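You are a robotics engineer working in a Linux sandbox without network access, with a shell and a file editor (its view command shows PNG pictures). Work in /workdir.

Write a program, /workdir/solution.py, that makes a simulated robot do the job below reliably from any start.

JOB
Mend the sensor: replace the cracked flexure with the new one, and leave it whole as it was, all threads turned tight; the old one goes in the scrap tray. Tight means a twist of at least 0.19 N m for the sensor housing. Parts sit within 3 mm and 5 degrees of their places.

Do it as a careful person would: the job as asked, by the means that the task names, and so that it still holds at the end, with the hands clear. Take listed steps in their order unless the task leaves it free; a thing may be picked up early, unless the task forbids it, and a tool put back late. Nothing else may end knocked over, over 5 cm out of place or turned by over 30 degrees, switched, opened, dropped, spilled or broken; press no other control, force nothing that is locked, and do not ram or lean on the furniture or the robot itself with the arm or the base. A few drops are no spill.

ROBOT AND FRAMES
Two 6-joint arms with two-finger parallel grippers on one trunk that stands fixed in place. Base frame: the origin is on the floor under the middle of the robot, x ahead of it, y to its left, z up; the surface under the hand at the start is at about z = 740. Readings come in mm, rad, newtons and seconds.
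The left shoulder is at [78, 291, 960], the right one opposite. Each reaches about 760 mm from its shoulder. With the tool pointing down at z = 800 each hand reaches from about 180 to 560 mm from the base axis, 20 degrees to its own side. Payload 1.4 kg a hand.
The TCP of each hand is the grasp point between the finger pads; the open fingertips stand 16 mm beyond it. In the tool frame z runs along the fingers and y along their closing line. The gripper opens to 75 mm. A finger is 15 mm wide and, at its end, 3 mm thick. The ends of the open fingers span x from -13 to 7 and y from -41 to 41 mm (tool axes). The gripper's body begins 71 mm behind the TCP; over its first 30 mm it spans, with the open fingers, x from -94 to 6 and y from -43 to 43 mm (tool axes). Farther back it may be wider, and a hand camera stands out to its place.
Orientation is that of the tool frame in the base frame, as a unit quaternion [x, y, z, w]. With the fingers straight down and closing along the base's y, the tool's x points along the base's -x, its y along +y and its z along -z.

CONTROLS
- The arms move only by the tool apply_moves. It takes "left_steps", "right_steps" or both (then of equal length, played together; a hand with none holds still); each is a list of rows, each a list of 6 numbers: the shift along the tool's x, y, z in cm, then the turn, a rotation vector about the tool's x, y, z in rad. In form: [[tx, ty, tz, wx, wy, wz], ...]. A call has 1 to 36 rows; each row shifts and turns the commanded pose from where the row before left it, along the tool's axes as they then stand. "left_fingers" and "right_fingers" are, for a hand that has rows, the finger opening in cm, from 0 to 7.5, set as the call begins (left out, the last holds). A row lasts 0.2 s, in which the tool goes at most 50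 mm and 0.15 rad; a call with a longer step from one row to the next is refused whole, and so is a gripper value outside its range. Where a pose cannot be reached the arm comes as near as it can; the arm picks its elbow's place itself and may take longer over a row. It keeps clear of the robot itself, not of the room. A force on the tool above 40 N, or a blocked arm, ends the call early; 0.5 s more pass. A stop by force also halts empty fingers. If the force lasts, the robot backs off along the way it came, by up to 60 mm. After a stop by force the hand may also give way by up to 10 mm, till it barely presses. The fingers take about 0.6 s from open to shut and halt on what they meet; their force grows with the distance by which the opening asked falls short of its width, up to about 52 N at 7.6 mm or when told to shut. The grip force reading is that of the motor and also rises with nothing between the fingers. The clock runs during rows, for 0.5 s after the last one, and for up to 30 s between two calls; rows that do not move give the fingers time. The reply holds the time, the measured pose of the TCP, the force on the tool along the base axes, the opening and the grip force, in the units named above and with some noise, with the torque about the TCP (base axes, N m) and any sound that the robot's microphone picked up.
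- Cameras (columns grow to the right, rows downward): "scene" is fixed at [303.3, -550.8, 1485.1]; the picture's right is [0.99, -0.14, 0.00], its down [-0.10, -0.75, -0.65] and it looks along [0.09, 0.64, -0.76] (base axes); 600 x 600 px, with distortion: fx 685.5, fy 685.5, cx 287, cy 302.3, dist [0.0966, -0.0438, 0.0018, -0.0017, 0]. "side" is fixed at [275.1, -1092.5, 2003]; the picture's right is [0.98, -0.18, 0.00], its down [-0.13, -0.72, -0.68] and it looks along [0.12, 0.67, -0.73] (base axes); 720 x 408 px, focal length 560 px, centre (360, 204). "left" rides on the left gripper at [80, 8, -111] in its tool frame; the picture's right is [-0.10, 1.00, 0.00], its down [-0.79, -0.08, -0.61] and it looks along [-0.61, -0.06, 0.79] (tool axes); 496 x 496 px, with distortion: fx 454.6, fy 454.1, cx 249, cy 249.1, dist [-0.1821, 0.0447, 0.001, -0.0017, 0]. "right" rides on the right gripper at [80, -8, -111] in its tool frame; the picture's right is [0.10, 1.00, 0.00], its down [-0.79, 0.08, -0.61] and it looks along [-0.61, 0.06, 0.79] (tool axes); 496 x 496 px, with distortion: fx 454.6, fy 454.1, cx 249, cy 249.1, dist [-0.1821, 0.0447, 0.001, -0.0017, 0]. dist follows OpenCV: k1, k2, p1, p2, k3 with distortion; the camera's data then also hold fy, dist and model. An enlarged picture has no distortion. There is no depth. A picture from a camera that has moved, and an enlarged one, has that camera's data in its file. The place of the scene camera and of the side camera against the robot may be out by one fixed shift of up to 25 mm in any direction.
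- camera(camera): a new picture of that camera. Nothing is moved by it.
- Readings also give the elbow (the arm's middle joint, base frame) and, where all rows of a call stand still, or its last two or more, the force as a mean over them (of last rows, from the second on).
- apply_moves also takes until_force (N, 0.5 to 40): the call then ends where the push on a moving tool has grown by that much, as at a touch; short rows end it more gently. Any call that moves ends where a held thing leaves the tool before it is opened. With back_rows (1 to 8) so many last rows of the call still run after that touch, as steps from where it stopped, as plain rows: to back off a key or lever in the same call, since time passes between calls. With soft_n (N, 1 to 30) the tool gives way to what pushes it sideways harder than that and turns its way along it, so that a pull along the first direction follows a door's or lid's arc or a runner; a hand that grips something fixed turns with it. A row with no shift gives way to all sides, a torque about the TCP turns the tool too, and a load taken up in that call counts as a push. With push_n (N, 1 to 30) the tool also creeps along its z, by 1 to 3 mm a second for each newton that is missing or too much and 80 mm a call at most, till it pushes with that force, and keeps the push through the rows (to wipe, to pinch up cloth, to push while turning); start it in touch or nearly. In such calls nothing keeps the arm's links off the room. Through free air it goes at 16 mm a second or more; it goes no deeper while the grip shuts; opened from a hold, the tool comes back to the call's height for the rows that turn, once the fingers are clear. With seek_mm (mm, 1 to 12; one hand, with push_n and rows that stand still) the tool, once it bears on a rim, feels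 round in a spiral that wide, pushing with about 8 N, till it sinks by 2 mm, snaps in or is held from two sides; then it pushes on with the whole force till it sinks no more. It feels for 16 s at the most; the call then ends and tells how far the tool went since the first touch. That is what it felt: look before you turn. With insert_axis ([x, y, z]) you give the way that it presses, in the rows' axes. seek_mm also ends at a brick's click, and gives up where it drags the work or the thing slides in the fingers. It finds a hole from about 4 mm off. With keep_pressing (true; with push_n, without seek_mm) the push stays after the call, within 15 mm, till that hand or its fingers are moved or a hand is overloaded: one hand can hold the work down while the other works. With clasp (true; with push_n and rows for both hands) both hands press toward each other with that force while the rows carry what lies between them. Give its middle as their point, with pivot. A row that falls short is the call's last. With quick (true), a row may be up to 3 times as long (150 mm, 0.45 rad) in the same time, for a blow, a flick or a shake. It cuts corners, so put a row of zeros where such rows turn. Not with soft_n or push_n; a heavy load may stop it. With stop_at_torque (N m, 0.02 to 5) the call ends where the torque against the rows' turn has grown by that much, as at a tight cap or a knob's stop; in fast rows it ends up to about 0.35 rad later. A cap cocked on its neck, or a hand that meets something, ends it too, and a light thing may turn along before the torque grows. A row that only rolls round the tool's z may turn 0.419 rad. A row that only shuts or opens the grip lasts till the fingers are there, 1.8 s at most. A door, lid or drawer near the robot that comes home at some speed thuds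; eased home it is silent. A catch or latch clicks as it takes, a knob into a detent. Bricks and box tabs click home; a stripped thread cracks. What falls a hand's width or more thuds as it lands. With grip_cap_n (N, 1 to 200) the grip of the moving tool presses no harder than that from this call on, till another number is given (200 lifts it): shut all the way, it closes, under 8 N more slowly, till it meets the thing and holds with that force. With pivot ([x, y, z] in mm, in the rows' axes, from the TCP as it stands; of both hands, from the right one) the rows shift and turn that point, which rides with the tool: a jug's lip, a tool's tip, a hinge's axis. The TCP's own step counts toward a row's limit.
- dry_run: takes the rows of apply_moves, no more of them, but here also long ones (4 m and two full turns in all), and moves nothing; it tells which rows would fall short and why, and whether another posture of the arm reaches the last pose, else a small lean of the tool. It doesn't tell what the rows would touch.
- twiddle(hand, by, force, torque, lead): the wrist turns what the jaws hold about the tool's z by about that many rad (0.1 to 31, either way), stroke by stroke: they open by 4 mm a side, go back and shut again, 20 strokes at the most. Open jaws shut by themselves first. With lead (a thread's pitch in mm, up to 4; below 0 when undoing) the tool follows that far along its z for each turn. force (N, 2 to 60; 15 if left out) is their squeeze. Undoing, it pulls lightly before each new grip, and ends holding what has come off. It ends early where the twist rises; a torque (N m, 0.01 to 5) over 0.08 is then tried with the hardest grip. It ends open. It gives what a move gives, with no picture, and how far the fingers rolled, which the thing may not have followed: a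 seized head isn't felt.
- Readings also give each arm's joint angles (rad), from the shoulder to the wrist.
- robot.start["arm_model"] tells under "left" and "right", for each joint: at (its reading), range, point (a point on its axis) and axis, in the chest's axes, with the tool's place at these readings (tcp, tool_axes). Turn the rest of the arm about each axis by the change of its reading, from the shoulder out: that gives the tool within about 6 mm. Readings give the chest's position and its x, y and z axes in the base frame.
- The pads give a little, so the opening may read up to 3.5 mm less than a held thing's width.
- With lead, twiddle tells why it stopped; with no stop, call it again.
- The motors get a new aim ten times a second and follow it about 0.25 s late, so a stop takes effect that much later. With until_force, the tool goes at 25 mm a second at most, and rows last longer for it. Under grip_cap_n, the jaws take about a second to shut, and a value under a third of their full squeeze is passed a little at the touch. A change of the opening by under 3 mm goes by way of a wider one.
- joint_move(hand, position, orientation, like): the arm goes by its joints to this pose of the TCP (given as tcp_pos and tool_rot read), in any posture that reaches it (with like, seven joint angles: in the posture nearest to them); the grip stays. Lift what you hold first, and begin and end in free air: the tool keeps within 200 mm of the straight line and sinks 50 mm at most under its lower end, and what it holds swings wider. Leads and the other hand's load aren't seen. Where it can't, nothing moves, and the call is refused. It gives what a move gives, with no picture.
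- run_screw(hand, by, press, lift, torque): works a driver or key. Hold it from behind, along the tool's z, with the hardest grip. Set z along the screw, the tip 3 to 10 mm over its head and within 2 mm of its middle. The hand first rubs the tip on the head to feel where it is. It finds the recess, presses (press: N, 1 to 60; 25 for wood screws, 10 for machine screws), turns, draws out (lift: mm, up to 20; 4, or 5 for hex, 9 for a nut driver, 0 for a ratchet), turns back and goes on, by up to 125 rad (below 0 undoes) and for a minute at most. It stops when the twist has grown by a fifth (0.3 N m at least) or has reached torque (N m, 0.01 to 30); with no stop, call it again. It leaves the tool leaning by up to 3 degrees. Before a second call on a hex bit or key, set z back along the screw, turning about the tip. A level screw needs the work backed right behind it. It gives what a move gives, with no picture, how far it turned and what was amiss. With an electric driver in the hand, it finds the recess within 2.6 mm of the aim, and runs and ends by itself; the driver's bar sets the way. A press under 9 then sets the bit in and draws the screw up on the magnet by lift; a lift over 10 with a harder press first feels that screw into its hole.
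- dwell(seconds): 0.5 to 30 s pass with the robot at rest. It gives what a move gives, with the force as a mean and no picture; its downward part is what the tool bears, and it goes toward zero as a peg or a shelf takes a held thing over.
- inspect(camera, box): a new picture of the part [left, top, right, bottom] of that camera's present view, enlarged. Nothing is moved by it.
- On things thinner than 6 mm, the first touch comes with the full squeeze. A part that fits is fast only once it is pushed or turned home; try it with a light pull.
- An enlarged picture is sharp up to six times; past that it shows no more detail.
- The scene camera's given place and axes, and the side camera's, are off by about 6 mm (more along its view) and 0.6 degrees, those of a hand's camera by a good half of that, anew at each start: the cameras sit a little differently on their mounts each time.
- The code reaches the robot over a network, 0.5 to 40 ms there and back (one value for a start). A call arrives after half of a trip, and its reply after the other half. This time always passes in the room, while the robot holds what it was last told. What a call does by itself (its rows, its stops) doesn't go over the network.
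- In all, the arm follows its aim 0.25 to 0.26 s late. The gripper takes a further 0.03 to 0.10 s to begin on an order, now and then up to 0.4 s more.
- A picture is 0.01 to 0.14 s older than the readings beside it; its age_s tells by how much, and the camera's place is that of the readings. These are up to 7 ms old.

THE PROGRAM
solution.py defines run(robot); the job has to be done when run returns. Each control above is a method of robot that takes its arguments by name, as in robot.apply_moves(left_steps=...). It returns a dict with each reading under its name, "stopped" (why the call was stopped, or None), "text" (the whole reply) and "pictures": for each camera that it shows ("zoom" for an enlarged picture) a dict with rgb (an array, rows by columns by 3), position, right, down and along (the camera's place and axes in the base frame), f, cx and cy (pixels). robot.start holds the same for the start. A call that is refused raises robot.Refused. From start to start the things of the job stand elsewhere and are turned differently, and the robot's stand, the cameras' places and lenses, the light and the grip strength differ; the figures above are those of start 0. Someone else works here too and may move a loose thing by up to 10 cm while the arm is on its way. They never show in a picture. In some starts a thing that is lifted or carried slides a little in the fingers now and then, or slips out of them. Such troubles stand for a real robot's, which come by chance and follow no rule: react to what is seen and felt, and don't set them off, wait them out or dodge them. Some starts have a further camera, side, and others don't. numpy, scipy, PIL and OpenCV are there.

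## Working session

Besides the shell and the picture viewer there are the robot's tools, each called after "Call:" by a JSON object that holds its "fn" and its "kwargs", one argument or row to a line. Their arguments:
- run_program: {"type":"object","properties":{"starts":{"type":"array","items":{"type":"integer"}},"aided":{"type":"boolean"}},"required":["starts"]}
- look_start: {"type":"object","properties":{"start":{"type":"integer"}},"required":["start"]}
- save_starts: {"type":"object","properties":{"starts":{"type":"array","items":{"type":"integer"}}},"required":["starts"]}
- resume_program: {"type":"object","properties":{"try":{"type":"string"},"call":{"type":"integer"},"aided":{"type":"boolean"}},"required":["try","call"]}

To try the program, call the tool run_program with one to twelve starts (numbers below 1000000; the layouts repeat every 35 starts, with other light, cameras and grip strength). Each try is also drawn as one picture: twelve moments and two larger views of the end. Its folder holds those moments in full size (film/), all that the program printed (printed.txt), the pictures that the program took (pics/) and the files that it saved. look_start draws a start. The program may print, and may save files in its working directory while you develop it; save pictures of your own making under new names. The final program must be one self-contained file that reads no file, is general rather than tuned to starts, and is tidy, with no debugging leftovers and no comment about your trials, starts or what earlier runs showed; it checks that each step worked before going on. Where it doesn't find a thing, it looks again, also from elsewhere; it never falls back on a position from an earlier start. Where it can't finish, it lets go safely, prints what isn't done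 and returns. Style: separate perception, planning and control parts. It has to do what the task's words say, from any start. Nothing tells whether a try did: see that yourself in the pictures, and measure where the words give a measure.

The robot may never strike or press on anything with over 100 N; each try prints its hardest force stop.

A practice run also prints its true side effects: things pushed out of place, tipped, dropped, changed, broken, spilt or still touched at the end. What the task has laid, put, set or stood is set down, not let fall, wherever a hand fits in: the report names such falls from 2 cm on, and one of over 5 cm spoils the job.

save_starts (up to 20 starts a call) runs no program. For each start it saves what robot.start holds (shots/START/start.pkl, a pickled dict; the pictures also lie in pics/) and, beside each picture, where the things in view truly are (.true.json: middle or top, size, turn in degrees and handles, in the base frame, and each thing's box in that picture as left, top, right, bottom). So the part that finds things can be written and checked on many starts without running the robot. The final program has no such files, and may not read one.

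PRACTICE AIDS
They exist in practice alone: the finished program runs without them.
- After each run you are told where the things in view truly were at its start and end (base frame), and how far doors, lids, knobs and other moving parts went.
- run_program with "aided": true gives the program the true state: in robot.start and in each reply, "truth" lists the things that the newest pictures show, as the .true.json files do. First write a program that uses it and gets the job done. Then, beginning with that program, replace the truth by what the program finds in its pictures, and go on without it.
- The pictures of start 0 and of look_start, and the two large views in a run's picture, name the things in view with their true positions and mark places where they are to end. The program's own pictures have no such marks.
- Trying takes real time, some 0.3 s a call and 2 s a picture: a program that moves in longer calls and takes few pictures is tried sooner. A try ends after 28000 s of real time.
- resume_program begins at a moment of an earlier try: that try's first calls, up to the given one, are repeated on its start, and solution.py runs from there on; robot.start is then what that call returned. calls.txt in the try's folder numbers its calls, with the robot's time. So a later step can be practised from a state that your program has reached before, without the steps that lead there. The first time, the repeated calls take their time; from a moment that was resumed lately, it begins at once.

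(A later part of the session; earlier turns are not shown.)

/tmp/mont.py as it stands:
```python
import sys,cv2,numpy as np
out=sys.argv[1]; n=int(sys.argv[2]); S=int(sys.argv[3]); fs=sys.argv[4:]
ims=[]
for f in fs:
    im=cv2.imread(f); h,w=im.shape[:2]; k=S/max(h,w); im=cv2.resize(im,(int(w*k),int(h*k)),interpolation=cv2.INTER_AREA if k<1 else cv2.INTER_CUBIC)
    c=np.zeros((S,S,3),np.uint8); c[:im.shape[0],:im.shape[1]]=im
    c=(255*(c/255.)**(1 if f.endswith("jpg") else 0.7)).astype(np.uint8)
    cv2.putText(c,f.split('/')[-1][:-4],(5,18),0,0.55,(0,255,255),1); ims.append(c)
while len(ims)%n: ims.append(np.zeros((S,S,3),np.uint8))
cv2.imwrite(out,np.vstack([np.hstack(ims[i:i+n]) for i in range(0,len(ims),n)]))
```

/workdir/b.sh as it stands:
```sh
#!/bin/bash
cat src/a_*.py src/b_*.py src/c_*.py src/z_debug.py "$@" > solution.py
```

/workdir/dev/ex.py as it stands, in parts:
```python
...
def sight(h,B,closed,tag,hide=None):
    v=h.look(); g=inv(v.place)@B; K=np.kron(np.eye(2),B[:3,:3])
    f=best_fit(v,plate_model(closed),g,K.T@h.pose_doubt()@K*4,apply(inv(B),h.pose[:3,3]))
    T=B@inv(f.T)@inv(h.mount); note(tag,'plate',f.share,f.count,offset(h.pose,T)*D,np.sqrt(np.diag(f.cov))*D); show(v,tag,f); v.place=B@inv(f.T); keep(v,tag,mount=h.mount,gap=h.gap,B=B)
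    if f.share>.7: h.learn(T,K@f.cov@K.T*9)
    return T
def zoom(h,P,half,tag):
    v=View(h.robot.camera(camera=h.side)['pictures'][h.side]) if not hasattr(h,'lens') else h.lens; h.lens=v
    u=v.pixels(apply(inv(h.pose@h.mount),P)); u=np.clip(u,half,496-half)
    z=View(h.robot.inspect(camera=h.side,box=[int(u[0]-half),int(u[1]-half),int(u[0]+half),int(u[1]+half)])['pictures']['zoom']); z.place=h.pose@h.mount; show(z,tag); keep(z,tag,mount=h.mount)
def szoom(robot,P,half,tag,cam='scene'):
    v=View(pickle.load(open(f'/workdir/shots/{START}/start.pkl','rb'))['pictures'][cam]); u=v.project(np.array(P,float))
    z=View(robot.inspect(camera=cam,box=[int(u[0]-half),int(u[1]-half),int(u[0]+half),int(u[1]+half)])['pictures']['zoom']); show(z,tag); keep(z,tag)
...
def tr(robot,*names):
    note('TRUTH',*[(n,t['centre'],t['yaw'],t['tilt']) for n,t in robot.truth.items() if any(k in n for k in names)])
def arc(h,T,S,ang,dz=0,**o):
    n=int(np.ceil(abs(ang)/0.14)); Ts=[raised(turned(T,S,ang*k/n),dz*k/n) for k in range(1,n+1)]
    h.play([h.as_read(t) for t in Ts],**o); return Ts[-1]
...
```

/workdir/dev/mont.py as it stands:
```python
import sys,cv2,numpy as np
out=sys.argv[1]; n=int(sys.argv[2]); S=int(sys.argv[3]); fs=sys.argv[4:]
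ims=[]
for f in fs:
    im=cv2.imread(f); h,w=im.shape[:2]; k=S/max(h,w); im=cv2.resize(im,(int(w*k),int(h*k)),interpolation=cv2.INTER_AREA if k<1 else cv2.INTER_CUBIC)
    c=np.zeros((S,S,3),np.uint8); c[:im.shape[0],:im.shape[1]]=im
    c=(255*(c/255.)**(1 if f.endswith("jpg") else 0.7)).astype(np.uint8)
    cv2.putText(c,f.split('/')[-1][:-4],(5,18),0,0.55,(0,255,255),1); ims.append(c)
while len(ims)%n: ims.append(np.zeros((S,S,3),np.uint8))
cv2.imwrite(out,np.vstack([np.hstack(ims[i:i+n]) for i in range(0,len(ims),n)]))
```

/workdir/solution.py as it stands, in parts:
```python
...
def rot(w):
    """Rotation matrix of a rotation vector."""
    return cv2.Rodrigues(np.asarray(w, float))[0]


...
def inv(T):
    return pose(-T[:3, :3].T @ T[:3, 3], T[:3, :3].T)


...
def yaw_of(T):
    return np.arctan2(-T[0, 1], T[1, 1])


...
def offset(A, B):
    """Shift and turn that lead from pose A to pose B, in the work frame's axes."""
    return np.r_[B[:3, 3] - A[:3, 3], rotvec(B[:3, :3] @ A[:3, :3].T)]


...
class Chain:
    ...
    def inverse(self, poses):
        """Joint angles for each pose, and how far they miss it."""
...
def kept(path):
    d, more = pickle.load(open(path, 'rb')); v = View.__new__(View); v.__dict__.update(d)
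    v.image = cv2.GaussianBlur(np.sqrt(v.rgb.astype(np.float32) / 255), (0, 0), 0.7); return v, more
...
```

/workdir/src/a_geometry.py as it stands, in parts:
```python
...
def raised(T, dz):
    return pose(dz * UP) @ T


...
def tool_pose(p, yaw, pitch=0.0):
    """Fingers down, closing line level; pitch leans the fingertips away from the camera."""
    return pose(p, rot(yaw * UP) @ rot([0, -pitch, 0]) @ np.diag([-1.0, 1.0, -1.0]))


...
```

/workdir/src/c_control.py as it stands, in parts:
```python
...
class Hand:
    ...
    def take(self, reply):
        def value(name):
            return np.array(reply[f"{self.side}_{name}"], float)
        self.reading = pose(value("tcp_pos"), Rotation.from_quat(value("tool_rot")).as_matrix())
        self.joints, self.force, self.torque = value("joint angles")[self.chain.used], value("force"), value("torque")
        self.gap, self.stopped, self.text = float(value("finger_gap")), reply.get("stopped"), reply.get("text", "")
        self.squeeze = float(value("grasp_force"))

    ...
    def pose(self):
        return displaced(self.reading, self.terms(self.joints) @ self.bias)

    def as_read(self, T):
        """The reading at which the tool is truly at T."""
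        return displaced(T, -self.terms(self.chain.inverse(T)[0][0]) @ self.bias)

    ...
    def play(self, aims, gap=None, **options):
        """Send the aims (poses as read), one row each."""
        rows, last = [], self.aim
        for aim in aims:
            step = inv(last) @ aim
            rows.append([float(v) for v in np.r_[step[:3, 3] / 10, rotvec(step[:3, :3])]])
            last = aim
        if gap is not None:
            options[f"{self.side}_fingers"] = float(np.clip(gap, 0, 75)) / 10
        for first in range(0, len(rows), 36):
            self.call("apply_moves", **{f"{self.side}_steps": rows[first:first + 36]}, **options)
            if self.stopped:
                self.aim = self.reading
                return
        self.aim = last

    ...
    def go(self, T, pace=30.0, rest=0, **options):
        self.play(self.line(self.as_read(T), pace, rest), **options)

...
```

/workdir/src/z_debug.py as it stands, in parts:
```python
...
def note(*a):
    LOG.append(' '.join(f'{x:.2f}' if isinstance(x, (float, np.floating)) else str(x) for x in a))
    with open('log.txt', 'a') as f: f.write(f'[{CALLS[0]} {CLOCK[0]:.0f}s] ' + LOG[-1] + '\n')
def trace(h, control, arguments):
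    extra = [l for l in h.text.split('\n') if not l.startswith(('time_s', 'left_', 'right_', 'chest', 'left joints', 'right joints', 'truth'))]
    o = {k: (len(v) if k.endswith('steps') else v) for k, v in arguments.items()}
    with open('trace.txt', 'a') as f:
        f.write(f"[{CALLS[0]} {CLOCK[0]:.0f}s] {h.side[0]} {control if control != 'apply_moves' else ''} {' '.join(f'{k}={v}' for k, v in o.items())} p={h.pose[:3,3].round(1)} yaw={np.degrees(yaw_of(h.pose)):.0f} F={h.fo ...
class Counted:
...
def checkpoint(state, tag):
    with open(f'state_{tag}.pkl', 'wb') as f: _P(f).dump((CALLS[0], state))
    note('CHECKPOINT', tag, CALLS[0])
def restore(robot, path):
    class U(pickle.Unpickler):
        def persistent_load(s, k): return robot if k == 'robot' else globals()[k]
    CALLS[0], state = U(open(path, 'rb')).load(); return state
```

```bash
cd /workdir; cat > /tmp/a.py <<'EOF'
exec(open('solution.py').read())
class Rb: start=None; Refused=None
L,R=restore(Counted(Rb),'runs/007_start0/state_b.pkl')
print(L.bias[:6]*57,L.bias[6:])
print('lag',offset(L.aim,L.reading)*D, L.joints, L.chain.inverse(L.reading))
print(offset(L.as_read(L.pose),L.reading)*D)
L,R=restore(Counted(Rb),'runs/006_start0/state_a.pkl')
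print('lag',offset(L.aim,L.reading)*D, L.joints, L.chain.inverse(L.reading))
print(offset(L.as_read(L.pose),L.reading)*D)
EOF
python3 /tmp/a.py; sed -i 's/p={h.pose\[:3,3\].round(1)} yaw/p={h.pose[:3,3].round(1)} lag={offset(h.wanted,h.reading)[:3].round(1) if hasattr(h,"wanted") else 0} yaw/; s/hasattr(h,"wanted")/hasattr(h,chr(119)+chr(97)+chr(110)+chr(116)+chr(101)+chr(100))/' src/z_debug.py; sed -i 's/^        if gap is not None:/        self.wanted = last  #D\n        if gap is not None:/' src/c_control.py; cat runs/006_start0/trace.txt | cut -c1-130 | head -24
```

```text
[-0.07  1.82  0.8  -0.45 -1.59 -0.68] [ 0.99  0.85 -0.04 -0.    0.01 -0.    8.34  1.84 17.32 -0.   -0.02 -0.02]
lag [-0.82 -0.95 -2.05  0.14  0.45 -0.51] [0.61 0.67 1.48 0.98 1.59 1.23] (array([[0.61, 0.67, 1.48, 0.98, 1.59, 1.23]]), array([0.]))
[ 0.17 -0.1   0.24 -0.04 -0.    0.04]
lag [ 0.49  0.18 -0.25 -0.17 -0.27  0.09] [0.66 0.8  1.26 1.07 1.56 0.2 ] (array([[0.66, 0.8 , 1.26, 1.07, 1.56, 0.21]]), array([0.]))
[ 0.06  0.02 -0.   -0.01 -0.02  0.  ]
[1 2s] r  right_steps=7 p=[ 278.4 -283.   971.7] yaw=-0 F=[-0.2  0.5  0.5] T=[-0.05 -0.03 -0.06] gap=74.9 sq=0.1  
[2 3s] l  left_steps=4 p=[240.4 218.8 951.7] yaw=0 F=[ 3.9 -1.7  1.9] T=[0.04 0.09 0.04] gap=74.9 sq=0.0  
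[5 6s] l  left_steps=7 p=[335.2  50.2 930. ] yaw=-0 F=[-4.5  4.2 -1.4] T=[-0.02 -0.03 -0.05] gap=74.9 sq=0.1  
[7 9s] l  left_steps=10 p=[373.6  40.6 900. ] yaw=-68 F=[-5.1  4.1 -0.8] T=[-0.01 -0.01  0.05] gap=74.9 sq=0.0  
[9 11s] l  left_steps=6 p=[374.4  40.1 899.6] yaw=-29 F=[ 6.4 -6.7  0.9] T=[ 0.1   0.   -0.03] gap=74.9 sq=0.1  
[11 11s] l  left_steps=1 p=[377.7  40.  900.4] yaw=-29 F=[-7.5  5.9 -0.8] T=[-0.03 -0.02  0.  ] gap=74.9 sq=0.1  
[12 12s] l dwell seconds=0.5 p=[378.2  39.8 900.8] yaw=-29 F=[-5.   3.3 -1.2] T=[ 0.02 -0.03  0.01] gap=74.9 sq=0.0  
[13 14s] l dwell seconds=0.5 p=[378.2  39.7 900.8] yaw=-29 F=[-4.9  4.6 -1.1] T=[ 0.   -0.03  0.01] gap=74.9 sq=0.1  
[14 15s] l dwell seconds=0.5 p=[378.2  39.7 900.8] yaw=-29 F=[-4.8  3.2 -0.3] T=[-0.01 -0.01  0.02] gap=74.9 sq=0.1  
[15 16s] l dwell seconds=0.5 p=[378.2  39.7 900.8] yaw=-29 F=[-3.7  3.7 -0.5] T=[-0.02  0.02  0.  ] gap=74.9 sq=0.1  
[16 16s] l  left_steps=1 p=[377.5  40.1 896.6] yaw=-29 F=[-5.6  4.6 -0.4] T=[-0.01  0.   -0.01] gap=74.9 sq=0.0  
[17 17s] l dwell seconds=0.5 p=[377.6  40.1 896.6] yaw=-29 F=[-4.3  2.4 -1. ] T=[0.06 0.04 0.  ] gap=74.9 sq=0.0  
[18 18s] l dwell seconds=0.5 p=[377.6  40.1 896.6] yaw=-29 F=[-3.9  2.4 -0.6] T=[-0.01  0.01 -0.03] gap=74.9 sq=0.0  
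[19 19s] l dwell seconds=0.5 p=[377.6  40.  896.6] yaw=-29 F=[-3.   2.7 -0.5] T=[ 0.03  0.04 -0.04] gap=74.9 sq=0.1  
[20 20s] l dwell seconds=0.5 p=[377.6  40.  896.6] yaw=-29 F=[-3.4  1.6  0.2] T=[0.04 0.   0.04] gap=74.9 sq=0.0  
[21 21s] l  left_steps=1 p=[375.9  41.6 894.5] yaw=-29 F=[ 1.5 -0.9  0.2] T=[0.05 0.05 0.03] gap=74.9 sq=0.0  
[22 22s] l dwell seconds=0.5 p=[375.8  41.7 894.6] yaw=-29 F=[ 3.3 -3.3  0.2] T=[0.04 0.03 0.01] gap=74.9 sq=0.1  
[23 23s] l dwell seconds=0.5 p=[375.8  41.7 894.7] yaw=-29 F=[ 3.8 -3.7  0.6] T=[ 0.04  0.04 -0.01] gap=74.9 sq=0.2  
[24 24s] l dwell seconds=0.5 p=[375.8  41.7 894.7] yaw=-29 F=[ 3.6 -2.8  0.7] T=[ 0.04  0.01 -0.01] gap=74.9 sq=0.1  
[25 25s] l dwell seconds=0.5 p=[375.8  41.7 894.7] yaw=-29 F=[ 2.8 -3.  -0.5] T=[0.01 0.02 0.01] gap=74.9 sq=0.1  
[26 27s] l  left_steps=4 left_fingers=3.0 p=[374.3  40.2 862.1] yaw=-29 F=[-0.5  0.7  1.2] T=[ 0.02  0.03 -0.03] gap=30.1 sq=0.0  
[27 28s] l  left_steps=2 p=[374.5  40.4 842.3] yaw=-29 F=[0.7 0.2 1.7] T=[ 0.01  0.04 -0.05] gap=30.1 sq=0.1  
[29 29s] l  left_steps=2 p=[377.   40.7 841.7] yaw=-28 F=[ 0.6 -0.6  0.5] T=[ 0.04 -0.02  0.  ] gap=30.1 sq=0.1  
[31 58s] l twiddle hand=left by=-20 force=20 lead=-1.0 p=[378.   45.3 841.1] yaw=82 F=[ 3.6 -2.4  1.1] T=[ 0.08 -0.01 -0.04] gap=1
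```

```bash
cd /workdir; cat > dev/e5.py <<'EOF'
def run(robot):
    robot=Counted(robot); S=np.array([375,40,740.]); B=pose(S)
    L,R=restore(robot,'/workdir/runs/007_start0/state_b.pkl'); L.take(robot.start)
    T=L.pose; T[:2,3]=S[:2]
    L.go(raised(T,25),5); zoom(L,S+[0,0,100],80,'z'); tr(robot,'stylus')
    L.go(raised(T,70),5); zoom(L,L.pose[:3,3]-[0,0,25],80,'z'); szoom(robot,S+[0,0,110],50,'sc'); tr(robot,'stylus')
    T=tool_pose(S+[0,0,180],0.6); L.go(T)
    for a in (-1.1,-1.1,1.1,1.1,-2.2): T=arc(L,T,S,a); note(offset(T,L.pose)*D, offset(L.aim,L.reading)*D)
    L.go(tool_pose(S+[-30,0,180],0.,.3)); sight(L,B,True,'s'); szoom(robot,S+[-10,0,120],60,'sc'); zoom(L,S+[0,0,80],80,'z'); zoom(L,L.pose[:3,3]-[0,0,25],90,'z')
    checkpoint((L,R),'c')
EOF
./b.sh dev/ex.py dev/e5.py
```

```text
(no output)
```

Call:
{"fn": "resume_program", "kwargs": {
  "try": "007_start0",
  "call": 44,
  "aided": true
}}

```text
start 0: the program ran to its end; ended at 70 s after 16 calls; force stops 0; side effects: sensor stylus is still touched; picture: runs/008_start0/film.png
truly, at the start (base frame, mm): new flexure middle [312.0, -195.0, 746.0], turned 34.0 degrees; stylus middle [375.0, 40.0, 821.0], turned -90.0 degrees; sensor housing middle [375.0, 40.0, 793.0], turned -90.0 degrees; scrap tray top [381.0, 227.0, 744.0], turned -113.0 degrees; green spares board middle [335.0, -125.0, 758.0], turned -90.0 degrees; scrap tray middle [381.0, 227.0, 752.0], turned -113.0 degrees; pattern projector middle [210.0, -275.0, 771.0], turned -90.0 degrees; diffuser ring middle [292.0, -282.0, 751.0], turned -90.0 degrees; ring light middle [380.0, -282.0, 752.0], turned -90.0 degrees; marker ball middle [200.0, -340.0, 761.0], turned -90.0 degrees; grey projector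 board middle [340.0, -320.0, 748.0], turned -90.0 degrees; knurled nut middle [255.0, -365.0, 754.0], turned -90.0 degrees; spacer middle [310.0, -365.0, 761.0], turned -90.0 degrees; camera middle [465.0, -282.0, 766.0], turned -90.0 degrees; lens cap middle [385.0, -362.0, 752.0], turned -90.0 degrees; long lens middle [465.0, -360.0, 774.0], turned -90.0 degrees
truly, at the end (base frame, mm): new flexure middle [312.0, -195.0, 746.0], turned 34.0 degrees; gauge board middle [375.0, 40.0, 800.0], turned -90.0 degrees; stylus middle [352.0, 40.0, 901.0], turned 2.0 degrees; sensor housing middle [375.0, 40.0, 793.0], turned -90.0 degrees; scrap tray top [381.0, 227.0, 744.0], turned -113.0 degrees; pattern projector middle [210.0, -275.0, 771.0], turned -90.0 degrees; diffuser ring middle [292.0, -282.0, 751.0], turned -90.0 degrees; spacer middle [310.0, -365.0, 761.0], turned -90.0 degrees; marker ball middle [200.0, -340.0, 761.0], turned -90.0 degrees; knurled nut middle [255.0, -365.0, 754.0], turned -90.0 degrees; green spares board middle [335.0, -125.0, 758.0], turned -90.0 degrees; grey projector board middle [340.0, -320.0, 748.0], turned -90.0 degrees; ring light middle [380.0, -282.0, 752.0], turned -90.0 degrees; scrap tray middle [381.0, 227.0, 752.0], turned -113.0 degrees; lens cap middle [385.0, -362.0, 752.0], turned -90.0 degrees; camera middle [465.0, -282.0, 766.0], turned -90.0 degrees
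```

```bash
cd /workdir; d=$(ls -dt runs/* | head -1); echo $d; cat $d/log.txt; cat $d/trace.txt | cut -c1-170; head -3 runs/007_start0/calls.txt; python3 dev/mont.py /tmp/m.png 4 480 $d/dbg/*.jpg
```

```text
runs/008_start0
[46 50s] TRUTH ('stylus', [375.0, 41.0, 846.0], 36.0, 0)
[49 53s] TRUTH ('stylus', [377.0, 40.0, 893.0], 36.0, 0)
[51 56s] [ 0.77 -0.62 -1.34 -0.02 -0.12  0.27] [ 1.   -0.77 -1.2  -0.06 -0.13  0.31]
[52 58s] [ 0.7   0.21 -1.5   0.3   0.11  0.23] [ 0.81  0.02 -1.46  0.25  0.11  0.26]
[53 61s] [-0.21 -1.81 -1.34 -0.24  0.41 -0.67] [-0.   -1.97 -1.2  -0.27  0.39 -0.64]
[54 63s] [-0.05 -0.69 -2.18  0.16  0.37 -0.51] [ 0.13 -0.8  -1.97  0.12  0.37 -0.48]
[55 67s] [-0.22 -0.46 -1.81  0.39  0.19  0.23] [-0.09 -0.68 -1.76  0.33  0.19  0.26]
[57 70s] s plate 0.97 163 [-1.86  0.61  0.26  0.14  0.02 -0.22] [0.15 0.12 0.17 0.04 0.05 0.06]
[60 70s] CHECKPOINT c 60
[45 50s] l  left_steps=5 p=[374.   39.3 865.9] lag=[-0.7 -0.9 -3.5] yaw=34 F=[ 0.5 -0.8 -2.1] T=[-0.01 -0.04  0.02] gap=17.0 sq=23.5  
[47 53s] l  left_steps=10 p=[376.2  38.  912.7] lag=[ 1.4 -2.1 -1.6] yaw=34 F=[-2.9  0.9 -2.9] T=[-0.05 -0.01  0.02] gap=17.0 sq=23.7  
[50 54s] l  left_steps=1 p=[375.8  38.4 917.9] lag=[ 1.  -1.7 -1.9] yaw=34 F=[ 5.4 -4.1 -0.8] T=[-0.02  0.01  0.02] gap=17.0 sq=23.7  
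[51 56s] l  left_steps=8 p=[375.8  39.4 918.7] lag=[ 1.  -0.8 -1.2] yaw=-28 F=[-5.8  5.6 -1.1] T=[ 0.01 -0.05  0.06] gap=17.0 sq=23.9  
[52 58s] l  left_steps=8 p=[375.7  40.2 918.5] lag=[ 0.8  0.  -1.5] yaw=-91 F=[ 3.7 -2.9 -0.9] T=[-0.01  0.    0.07] gap=17.0 sq=24.0  
[53 61s] l  left_steps=8 p=[374.8  38.2 918.7] lag=[-0.  -2.  -1.2] yaw=-29 F=[ 3.9 -4.  -0.2] T=[-0.02  0.   -0.07] gap=17.0 sq=24.1  
[54 63s] l  left_steps=8 p=[374.9  39.3 917.8] lag=[ 0.1 -0.8 -2. ] yaw=34 F=[ 6.9 -5.   0.1] T=[-0.02  0.05 -0.04] gap=17.0 sq=23.5  
[55 67s] l  left_steps=16 p=[374.8  39.5 918.2] lag=[-0.1 -0.7 -1.8] yaw=-91 F=[ 4.9 -3.9  1.5] T=[0.02 0.02 0.05] gap=17.0 sq=23.3  
[56 70s] l  left_steps=14 p=[344.5  39.2 918.7] lag=[-0.3 -0.9 -1.1] yaw=-0 F=[ 4.4 -3.2 -0.1] T=[-0.02  0.04 -0.06] gap=17.0 sq=23.9  
1 2.0 s apply_moves
2 3.4 s apply_moves
3 3.4 s camera
```

View /tmp/m.png

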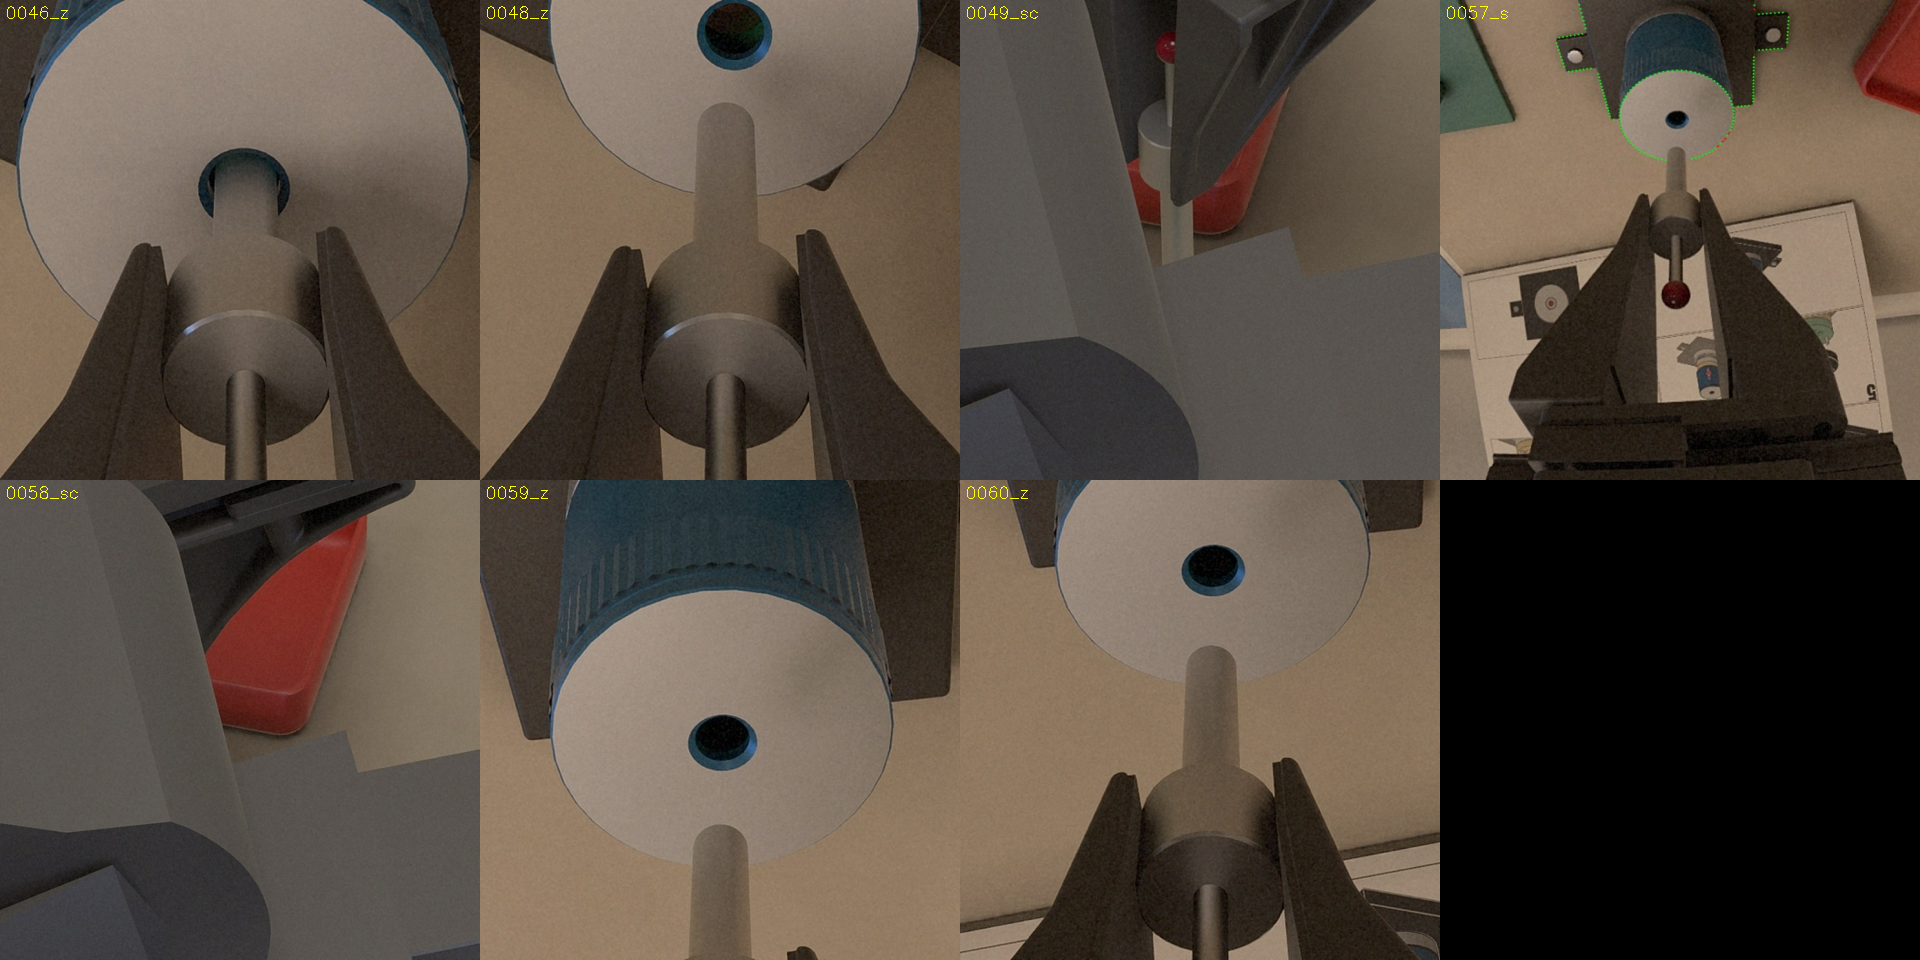

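```bash
cd /workdir; cat > /tmp/a.py <<'EOF'
exec(open('solution.py').read())
import glob
for f in sorted(glob.glob('runs/007_start0/views/*')):
    v,m=kept(f); T=v.place@inv(m['mount']); G=v.given
    print(f[-12:],T[:3,3],np.degrees(yaw_of(T)),T[:3,2]*57,'given cam',G[:3,3],(G@inv(inv(pose())@pose([80.3,8,-110.5],rot([-0.4969,-0.5479,1.601]))))[:3,3])
EOF
python3 /tmp/a.py;  python3 dev/mont.py /tmp/m.png 3 500 runs/007_start0/dbg/00{34,36,38}*.jpg
```

```text
s/0031_s.pkl [378.52  42.01 842.37] -28.419148797676517 [ -1.59  -0.73 -56.97] given cam [310.2  82.2 951. ] [378.48  38.32 840.84]
s/0034_s.pkl [378.65  47.11 840.73] -90.94882830935214 [ -0.26   2.39 -56.95] given cam [380.6 119.7 952.9] [375.85  41.89 840.45]
s/0036_s.pkl [377.14  40.83 840.97] 34.656543562110144 [  0.95   0.4  -56.99] given cam [303.2  -6.3 945.2] [377.84  36.1  838.64]
s/0038_s.pkl [376.25  45.02 840.36] -91.08971323559237 [ -0.09   2.02 -56.96] given cam [378.2 118.4 952.5] [373.61  39.85 840.56]
s/0042_s.pkl [371.81  37.63 841.82] 33.91882161509196 [ -0.57  -0.04 -57.  ] given cam [302.2  -6.  947.8] [374.61  35.28 839.29]
044_pull.pkl [372.05  37.45 844.44] 33.99213040459636 [ -0.69   0.05 -57.  ] given cam [302.2  -6.6 951.1] [374.42  34.72 842.47]
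```

View /tmp/m.png

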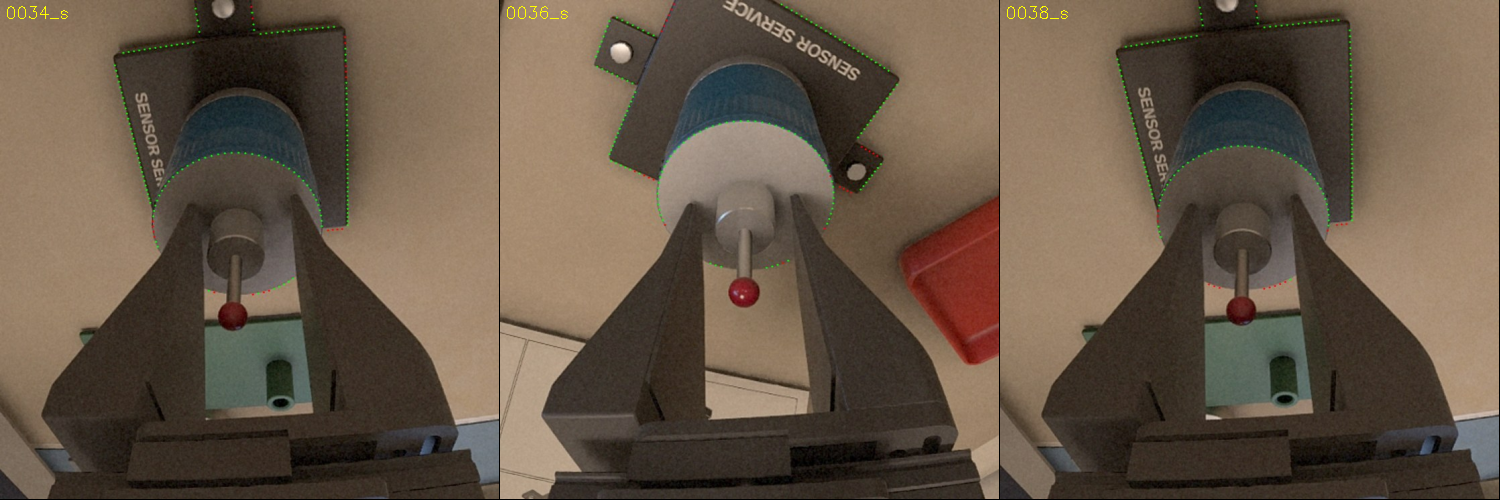

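```bash
cd /workdir; ls; ls runs dev src; cat b.sh; cat src/a_geometry.py
```

```text
b.sh
dev
pics
runs
shots
solution.py
src
start0
dev:
armobs.pkl
base.py
cal_finger.py
cal_plate.py
e1.py
e2.py
e3.py
e4.py
e5.py
ex.py
kin0.py
mont.py
mounts.pkl
vis0.py

runs:
002_start0
003_start0
004_start0
005_start0
005_start1
005_start14
005_start2
006_start0
007_start0
008_start0

src:
a_geometry.py
b_vision.py
c_control.py
z_debug.py
#!/bin/bash
cat src/a_*.py src/b_*.py src/c_*.py src/z_debug.py "$@" > solution.py
"""Mend the force sensor: take it apart, swap the flexure, put it together again.

Lengths are in mm, angles in rad, poses are 4 x 4 matrices. The work frame is the
robot's base frame, pinned to the sensor's base plate as the hand cameras see it.
"""
import itertools

import cv2
import numpy as np
from scipy.spatial.transform import Rotation

# ======================================================================== geometry

UP = np.array([0.0, 0.0, 1.0])


def rot(w):
    """Rotation matrix of a rotation vector."""
    return cv2.Rodrigues(np.asarray(w, float))[0]


def rotvec(R):
    return Rotation.from_matrix(R).as_rotvec()


def pose(p=(0, 0, 0), R=np.eye(3)):
    T = np.eye(4)
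    T[:3, :3], T[:3, 3] = R, p
    return T


def upright(p, yaw=0.0):
    return pose(p, rot(yaw * UP))


def inv(T):
    return pose(-T[:3, :3].T @ T[:3, 3], T[:3, :3].T)


def apply(T, points):
    return np.asarray(points, float) @ T[:3, :3].T + T[:3, 3]


def unit(v):
    return v / np.maximum(np.linalg.norm(v, axis=-1, keepdims=True), 1e-12)


def norm(v):
    return float(np.linalg.norm(v))


def wrap(angle, period=2 * np.pi):
    return (angle + period / 2) % period - period / 2


def yaw_of(T):
    return np.arctan2(-T[0, 1], T[1, 1])


def lean_of(T):
    return np.arccos(np.clip(T[2, 2], -1, 1))


def raised(T, dz):
    return pose(dz * UP) @ T


def at_height(T, z):
    return raised(T, z - T[2, 3])


def turned(T, centre, angle):
    """T, turned about the vertical through centre."""
    return upright(centre, angle) @ pose(-np.asarray(centre)) @ T


def offset(A, B):
    """Shift and turn that lead from pose A to pose B, in the work frame's axes."""
    return np.r_[B[:3, 3] - A[:3, 3], rotvec(B[:3, :3] @ A[:3, :3].T)]


def displaced(T, d):
    return pose(T[:3, 3] + d[:3], rot(d[3:]) @ T[:3, :3])


def tool_pose(p, yaw, pitch=0.0):
    """Fingers down, closing line level; pitch leans the fingertips away from the camera."""
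    return pose(p, rot(yaw * UP) @ rot([0, -pitch, 0]) @ np.diag([-1.0, 1.0, -1.0]))


def slab(start, way, low, high):
    way = np.where(np.abs(way) < 1e-9, 1e-9, way)
    a, b = (low - start) / way, (high - start) / way
    return np.minimum(a, b), np.maximum(a, b)


class Box:
    """A flat block with rounded edges."""

    def __init__(self, low, high, bevel=0.0):
        self.low, self.high, self.bevel = np.array(low, float), np.array(high, float), bevel

    def entry(self, eye, ways, grow=0.0):
        """Where each ray eye + t * way enters the solid (inf if it misses)."""
        a, b = slab(eye, ways, self.low - grow, self.high + grow)
        return np.where(a.max(1) < b.min(1), a.max(1), np.inf)

    def outline(self, eye, step=2.5):
        """Points and outward normals of the outline as seen from eye."""
        low, high, points, normals = self.low + self.bevel, self.high - self.bevel, [], []
        for k, sign in itertools.product((0, 1), (-1, 1)):
            along = np.arange(self.low[1 - k] + 2, self.high[1 - k] - 1.99, step)
            P = np.zeros((len(along), 3))
            P[:, 1 - k], P[:, k] = along, high[k] if sign > 0 else low[k]
            P[:, 2] = low[2] if (eye[k] - P[0, k]) * sign > 0 else high[2]
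            N = unit(np.cross(np.eye(3)[1 - k], P - eye))
            N *= np.sign(N[:, k] * sign)[:, None]
            points.append(P + self.bevel * N)
            normals.append(N)
        return np.vstack(points), np.vstack(normals)


class Cylinder:
    """An upright cylinder."""

    def __init__(self, radius, low, high, xy=(0, 0)):
        self.radius, self.low, self.high, self.xy = radius, low, high, np.array(xy, float)

    def entry(self, eye, ways, grow=0.0):
        o = eye[:2] - self.xy
        A, B = np.maximum((ways[:, :2] ** 2).sum(1), 1e-12), ways[:, :2] @ o
        D = B * B - A * (o @ o - (self.radius + grow) ** 2)
        root = np.sqrt(np.maximum(D, 0))
        a, b = slab(eye[2], ways[:, 2], self.low - grow, self.high + grow)
        a, b = np.maximum(a, (-B - root) / A), np.minimum(b, (root - B) / A)
        return np.where((D > 0) & (a < b), a, np.inf)

    def rim(self, eye, z, count=None):
        """Points and outward normals of the circle at height z, and which of them face the eye."""
        count = count or int(np.clip(self.radius * 3, 20, 90))
        a = (np.arange(count) + 0.5) * 2 * np.pi / count
        out = np.c_[np.cos(a), np.sin(a), 0 * a]
        P = out * self.radius + [*self.xy, z]
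        N = unit(np.cross(np.cross(UP, out), P - eye))
        N *= np.sign((N * out).sum(1))[:, None]
        return P, N, ((eye - P) * out).sum(1) > 0

    def sides(self, eye, step=2.0):
        """Points and outward normals of the two straight outlines."""
        o = eye[:2] - self.xy
        z = np.arange(self.low + 1, self.high - 0.99, step) if norm(o) > 1.05 * self.radius else np.zeros(0)
        spread = np.arccos(min(1.0, self.radius / max(norm(o), 1e-9)))
        a = np.repeat(np.arctan2(o[1], o[0]) + np.array([-spread, spread]), len(z))
        N = np.c_[np.cos(a), np.sin(a), 0 * a]
        return N * self.radius + np.c_[np.tile(self.xy, (len(a), 1)), np.tile(z, 2)], N


def in_sight(points, eye, solids, grow=0.0, reach=0.997):
    """Which points no solid hides; with reach=inf, which have none behind them either."""
    free = np.ones(len(points), bool)
    for solid in solids:
        free &= solid.entry(eye, points - eye, grow) >= reach
    return free


class Chain:
    """Kinematics of one arm."""

    def __init__(self, start, side):
        model = start["arm_model"][side]
        chest = pose(start["chest position"], np.array(start["chest axes"]).T)
        self.used = [k for k, axis in enumerate(model["axis"]) if norm(axis) > 0.5]
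        self.at, self.limits = np.array(model["at"])[self.used], np.array(model["range"])[self.used]
        self.points = apply(chest, np.array(model["point"])[self.used])
        self.axes = unit(np.array(model["axis"])[self.used] @ chest[:3, :3].T)
        self.tool = chest @ pose(model["tcp"], Rotation.from_matrix(np.array(model["tool_axes"]).T).as_matrix())

    def forward(self, q):
        """Tool axes, tool place and Jacobian for each row of joint angles."""
        R, shift, axes, points = np.tile(np.eye(3), (len(q), 1, 1)), np.zeros((len(q), 3)), [], []
        for k in range(6):
            axes.append(R @ self.axes[k])
            points.append(R @ self.points[k] + shift)
            R = R @ Rotation.from_rotvec((q[:, k] - self.at[k])[:, None] * self.axes[k]).as_matrix()
            shift = points[-1] - R @ self.points[k]
        p, axes, points = R @ self.tool[:3, 3] + shift, np.stack(axes, 1), np.stack(points, 1)
        jacobian = np.concatenate([np.cross(axes, p[:, None] - points), axes], 2).transpose(0, 2, 1)
        return R @ self.tool[:3, :3], p, jacobian

    def inverse(self, poses):
        """Joint angles for each pose, and how far they miss it."""
        T = np.asarray(poses).reshape(-1, 4, 4)
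        way = T[:, :3, 3] - self.points[0]
        bearing, hand = np.arctan2(way[:, 1], way[:, 0]), self.axes[0, 2]
        q = np.tile([0, 0.7, 1.3, 1.1, 1.57, 0], (len(T), 1))
        q[:, 0], q[:, 5] = hand * bearing, hand * wrap(bearing - np.arctan2(-T[:, 0, 1], T[:, 1, 1]))
        weight = np.array([1, 1, 1, 200, 200, 200.0])
        for _ in range(14):
            R, p, J = self.forward(q)
            turn = Rotation.from_matrix(T[:, :3, :3] @ R.transpose(0, 2, 1)).as_rotvec()
            miss, J = np.c_[T[:, :3, 3] - p, turn] * weight, J * weight[:, None]
            Jt = J.transpose(0, 2, 1)
            step = np.linalg.solve(Jt @ J + 30 * np.eye(6), Jt @ miss[..., None])[..., 0]
            q += step / np.maximum(1, np.abs(step).max(1, keepdims=True) / 0.4)
            q[:, 2] = np.maximum(q[:, 2], 0.3)
        return q, np.linalg.norm(miss, axis=1)

    def margin(self, poses):
        """Distance of the nearest joint from its limit, or of the elbow from straight; < 0 out of reach."""
        q, miss = self.inverse(poses)
        low = np.where(np.arange(6) == 2, 0.45, self.limits[:, 0])
        return np.where(miss < 1, np.minimum(q - low, self.limits[:, 1] - q).min(1), -1 - miss / 100)
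```

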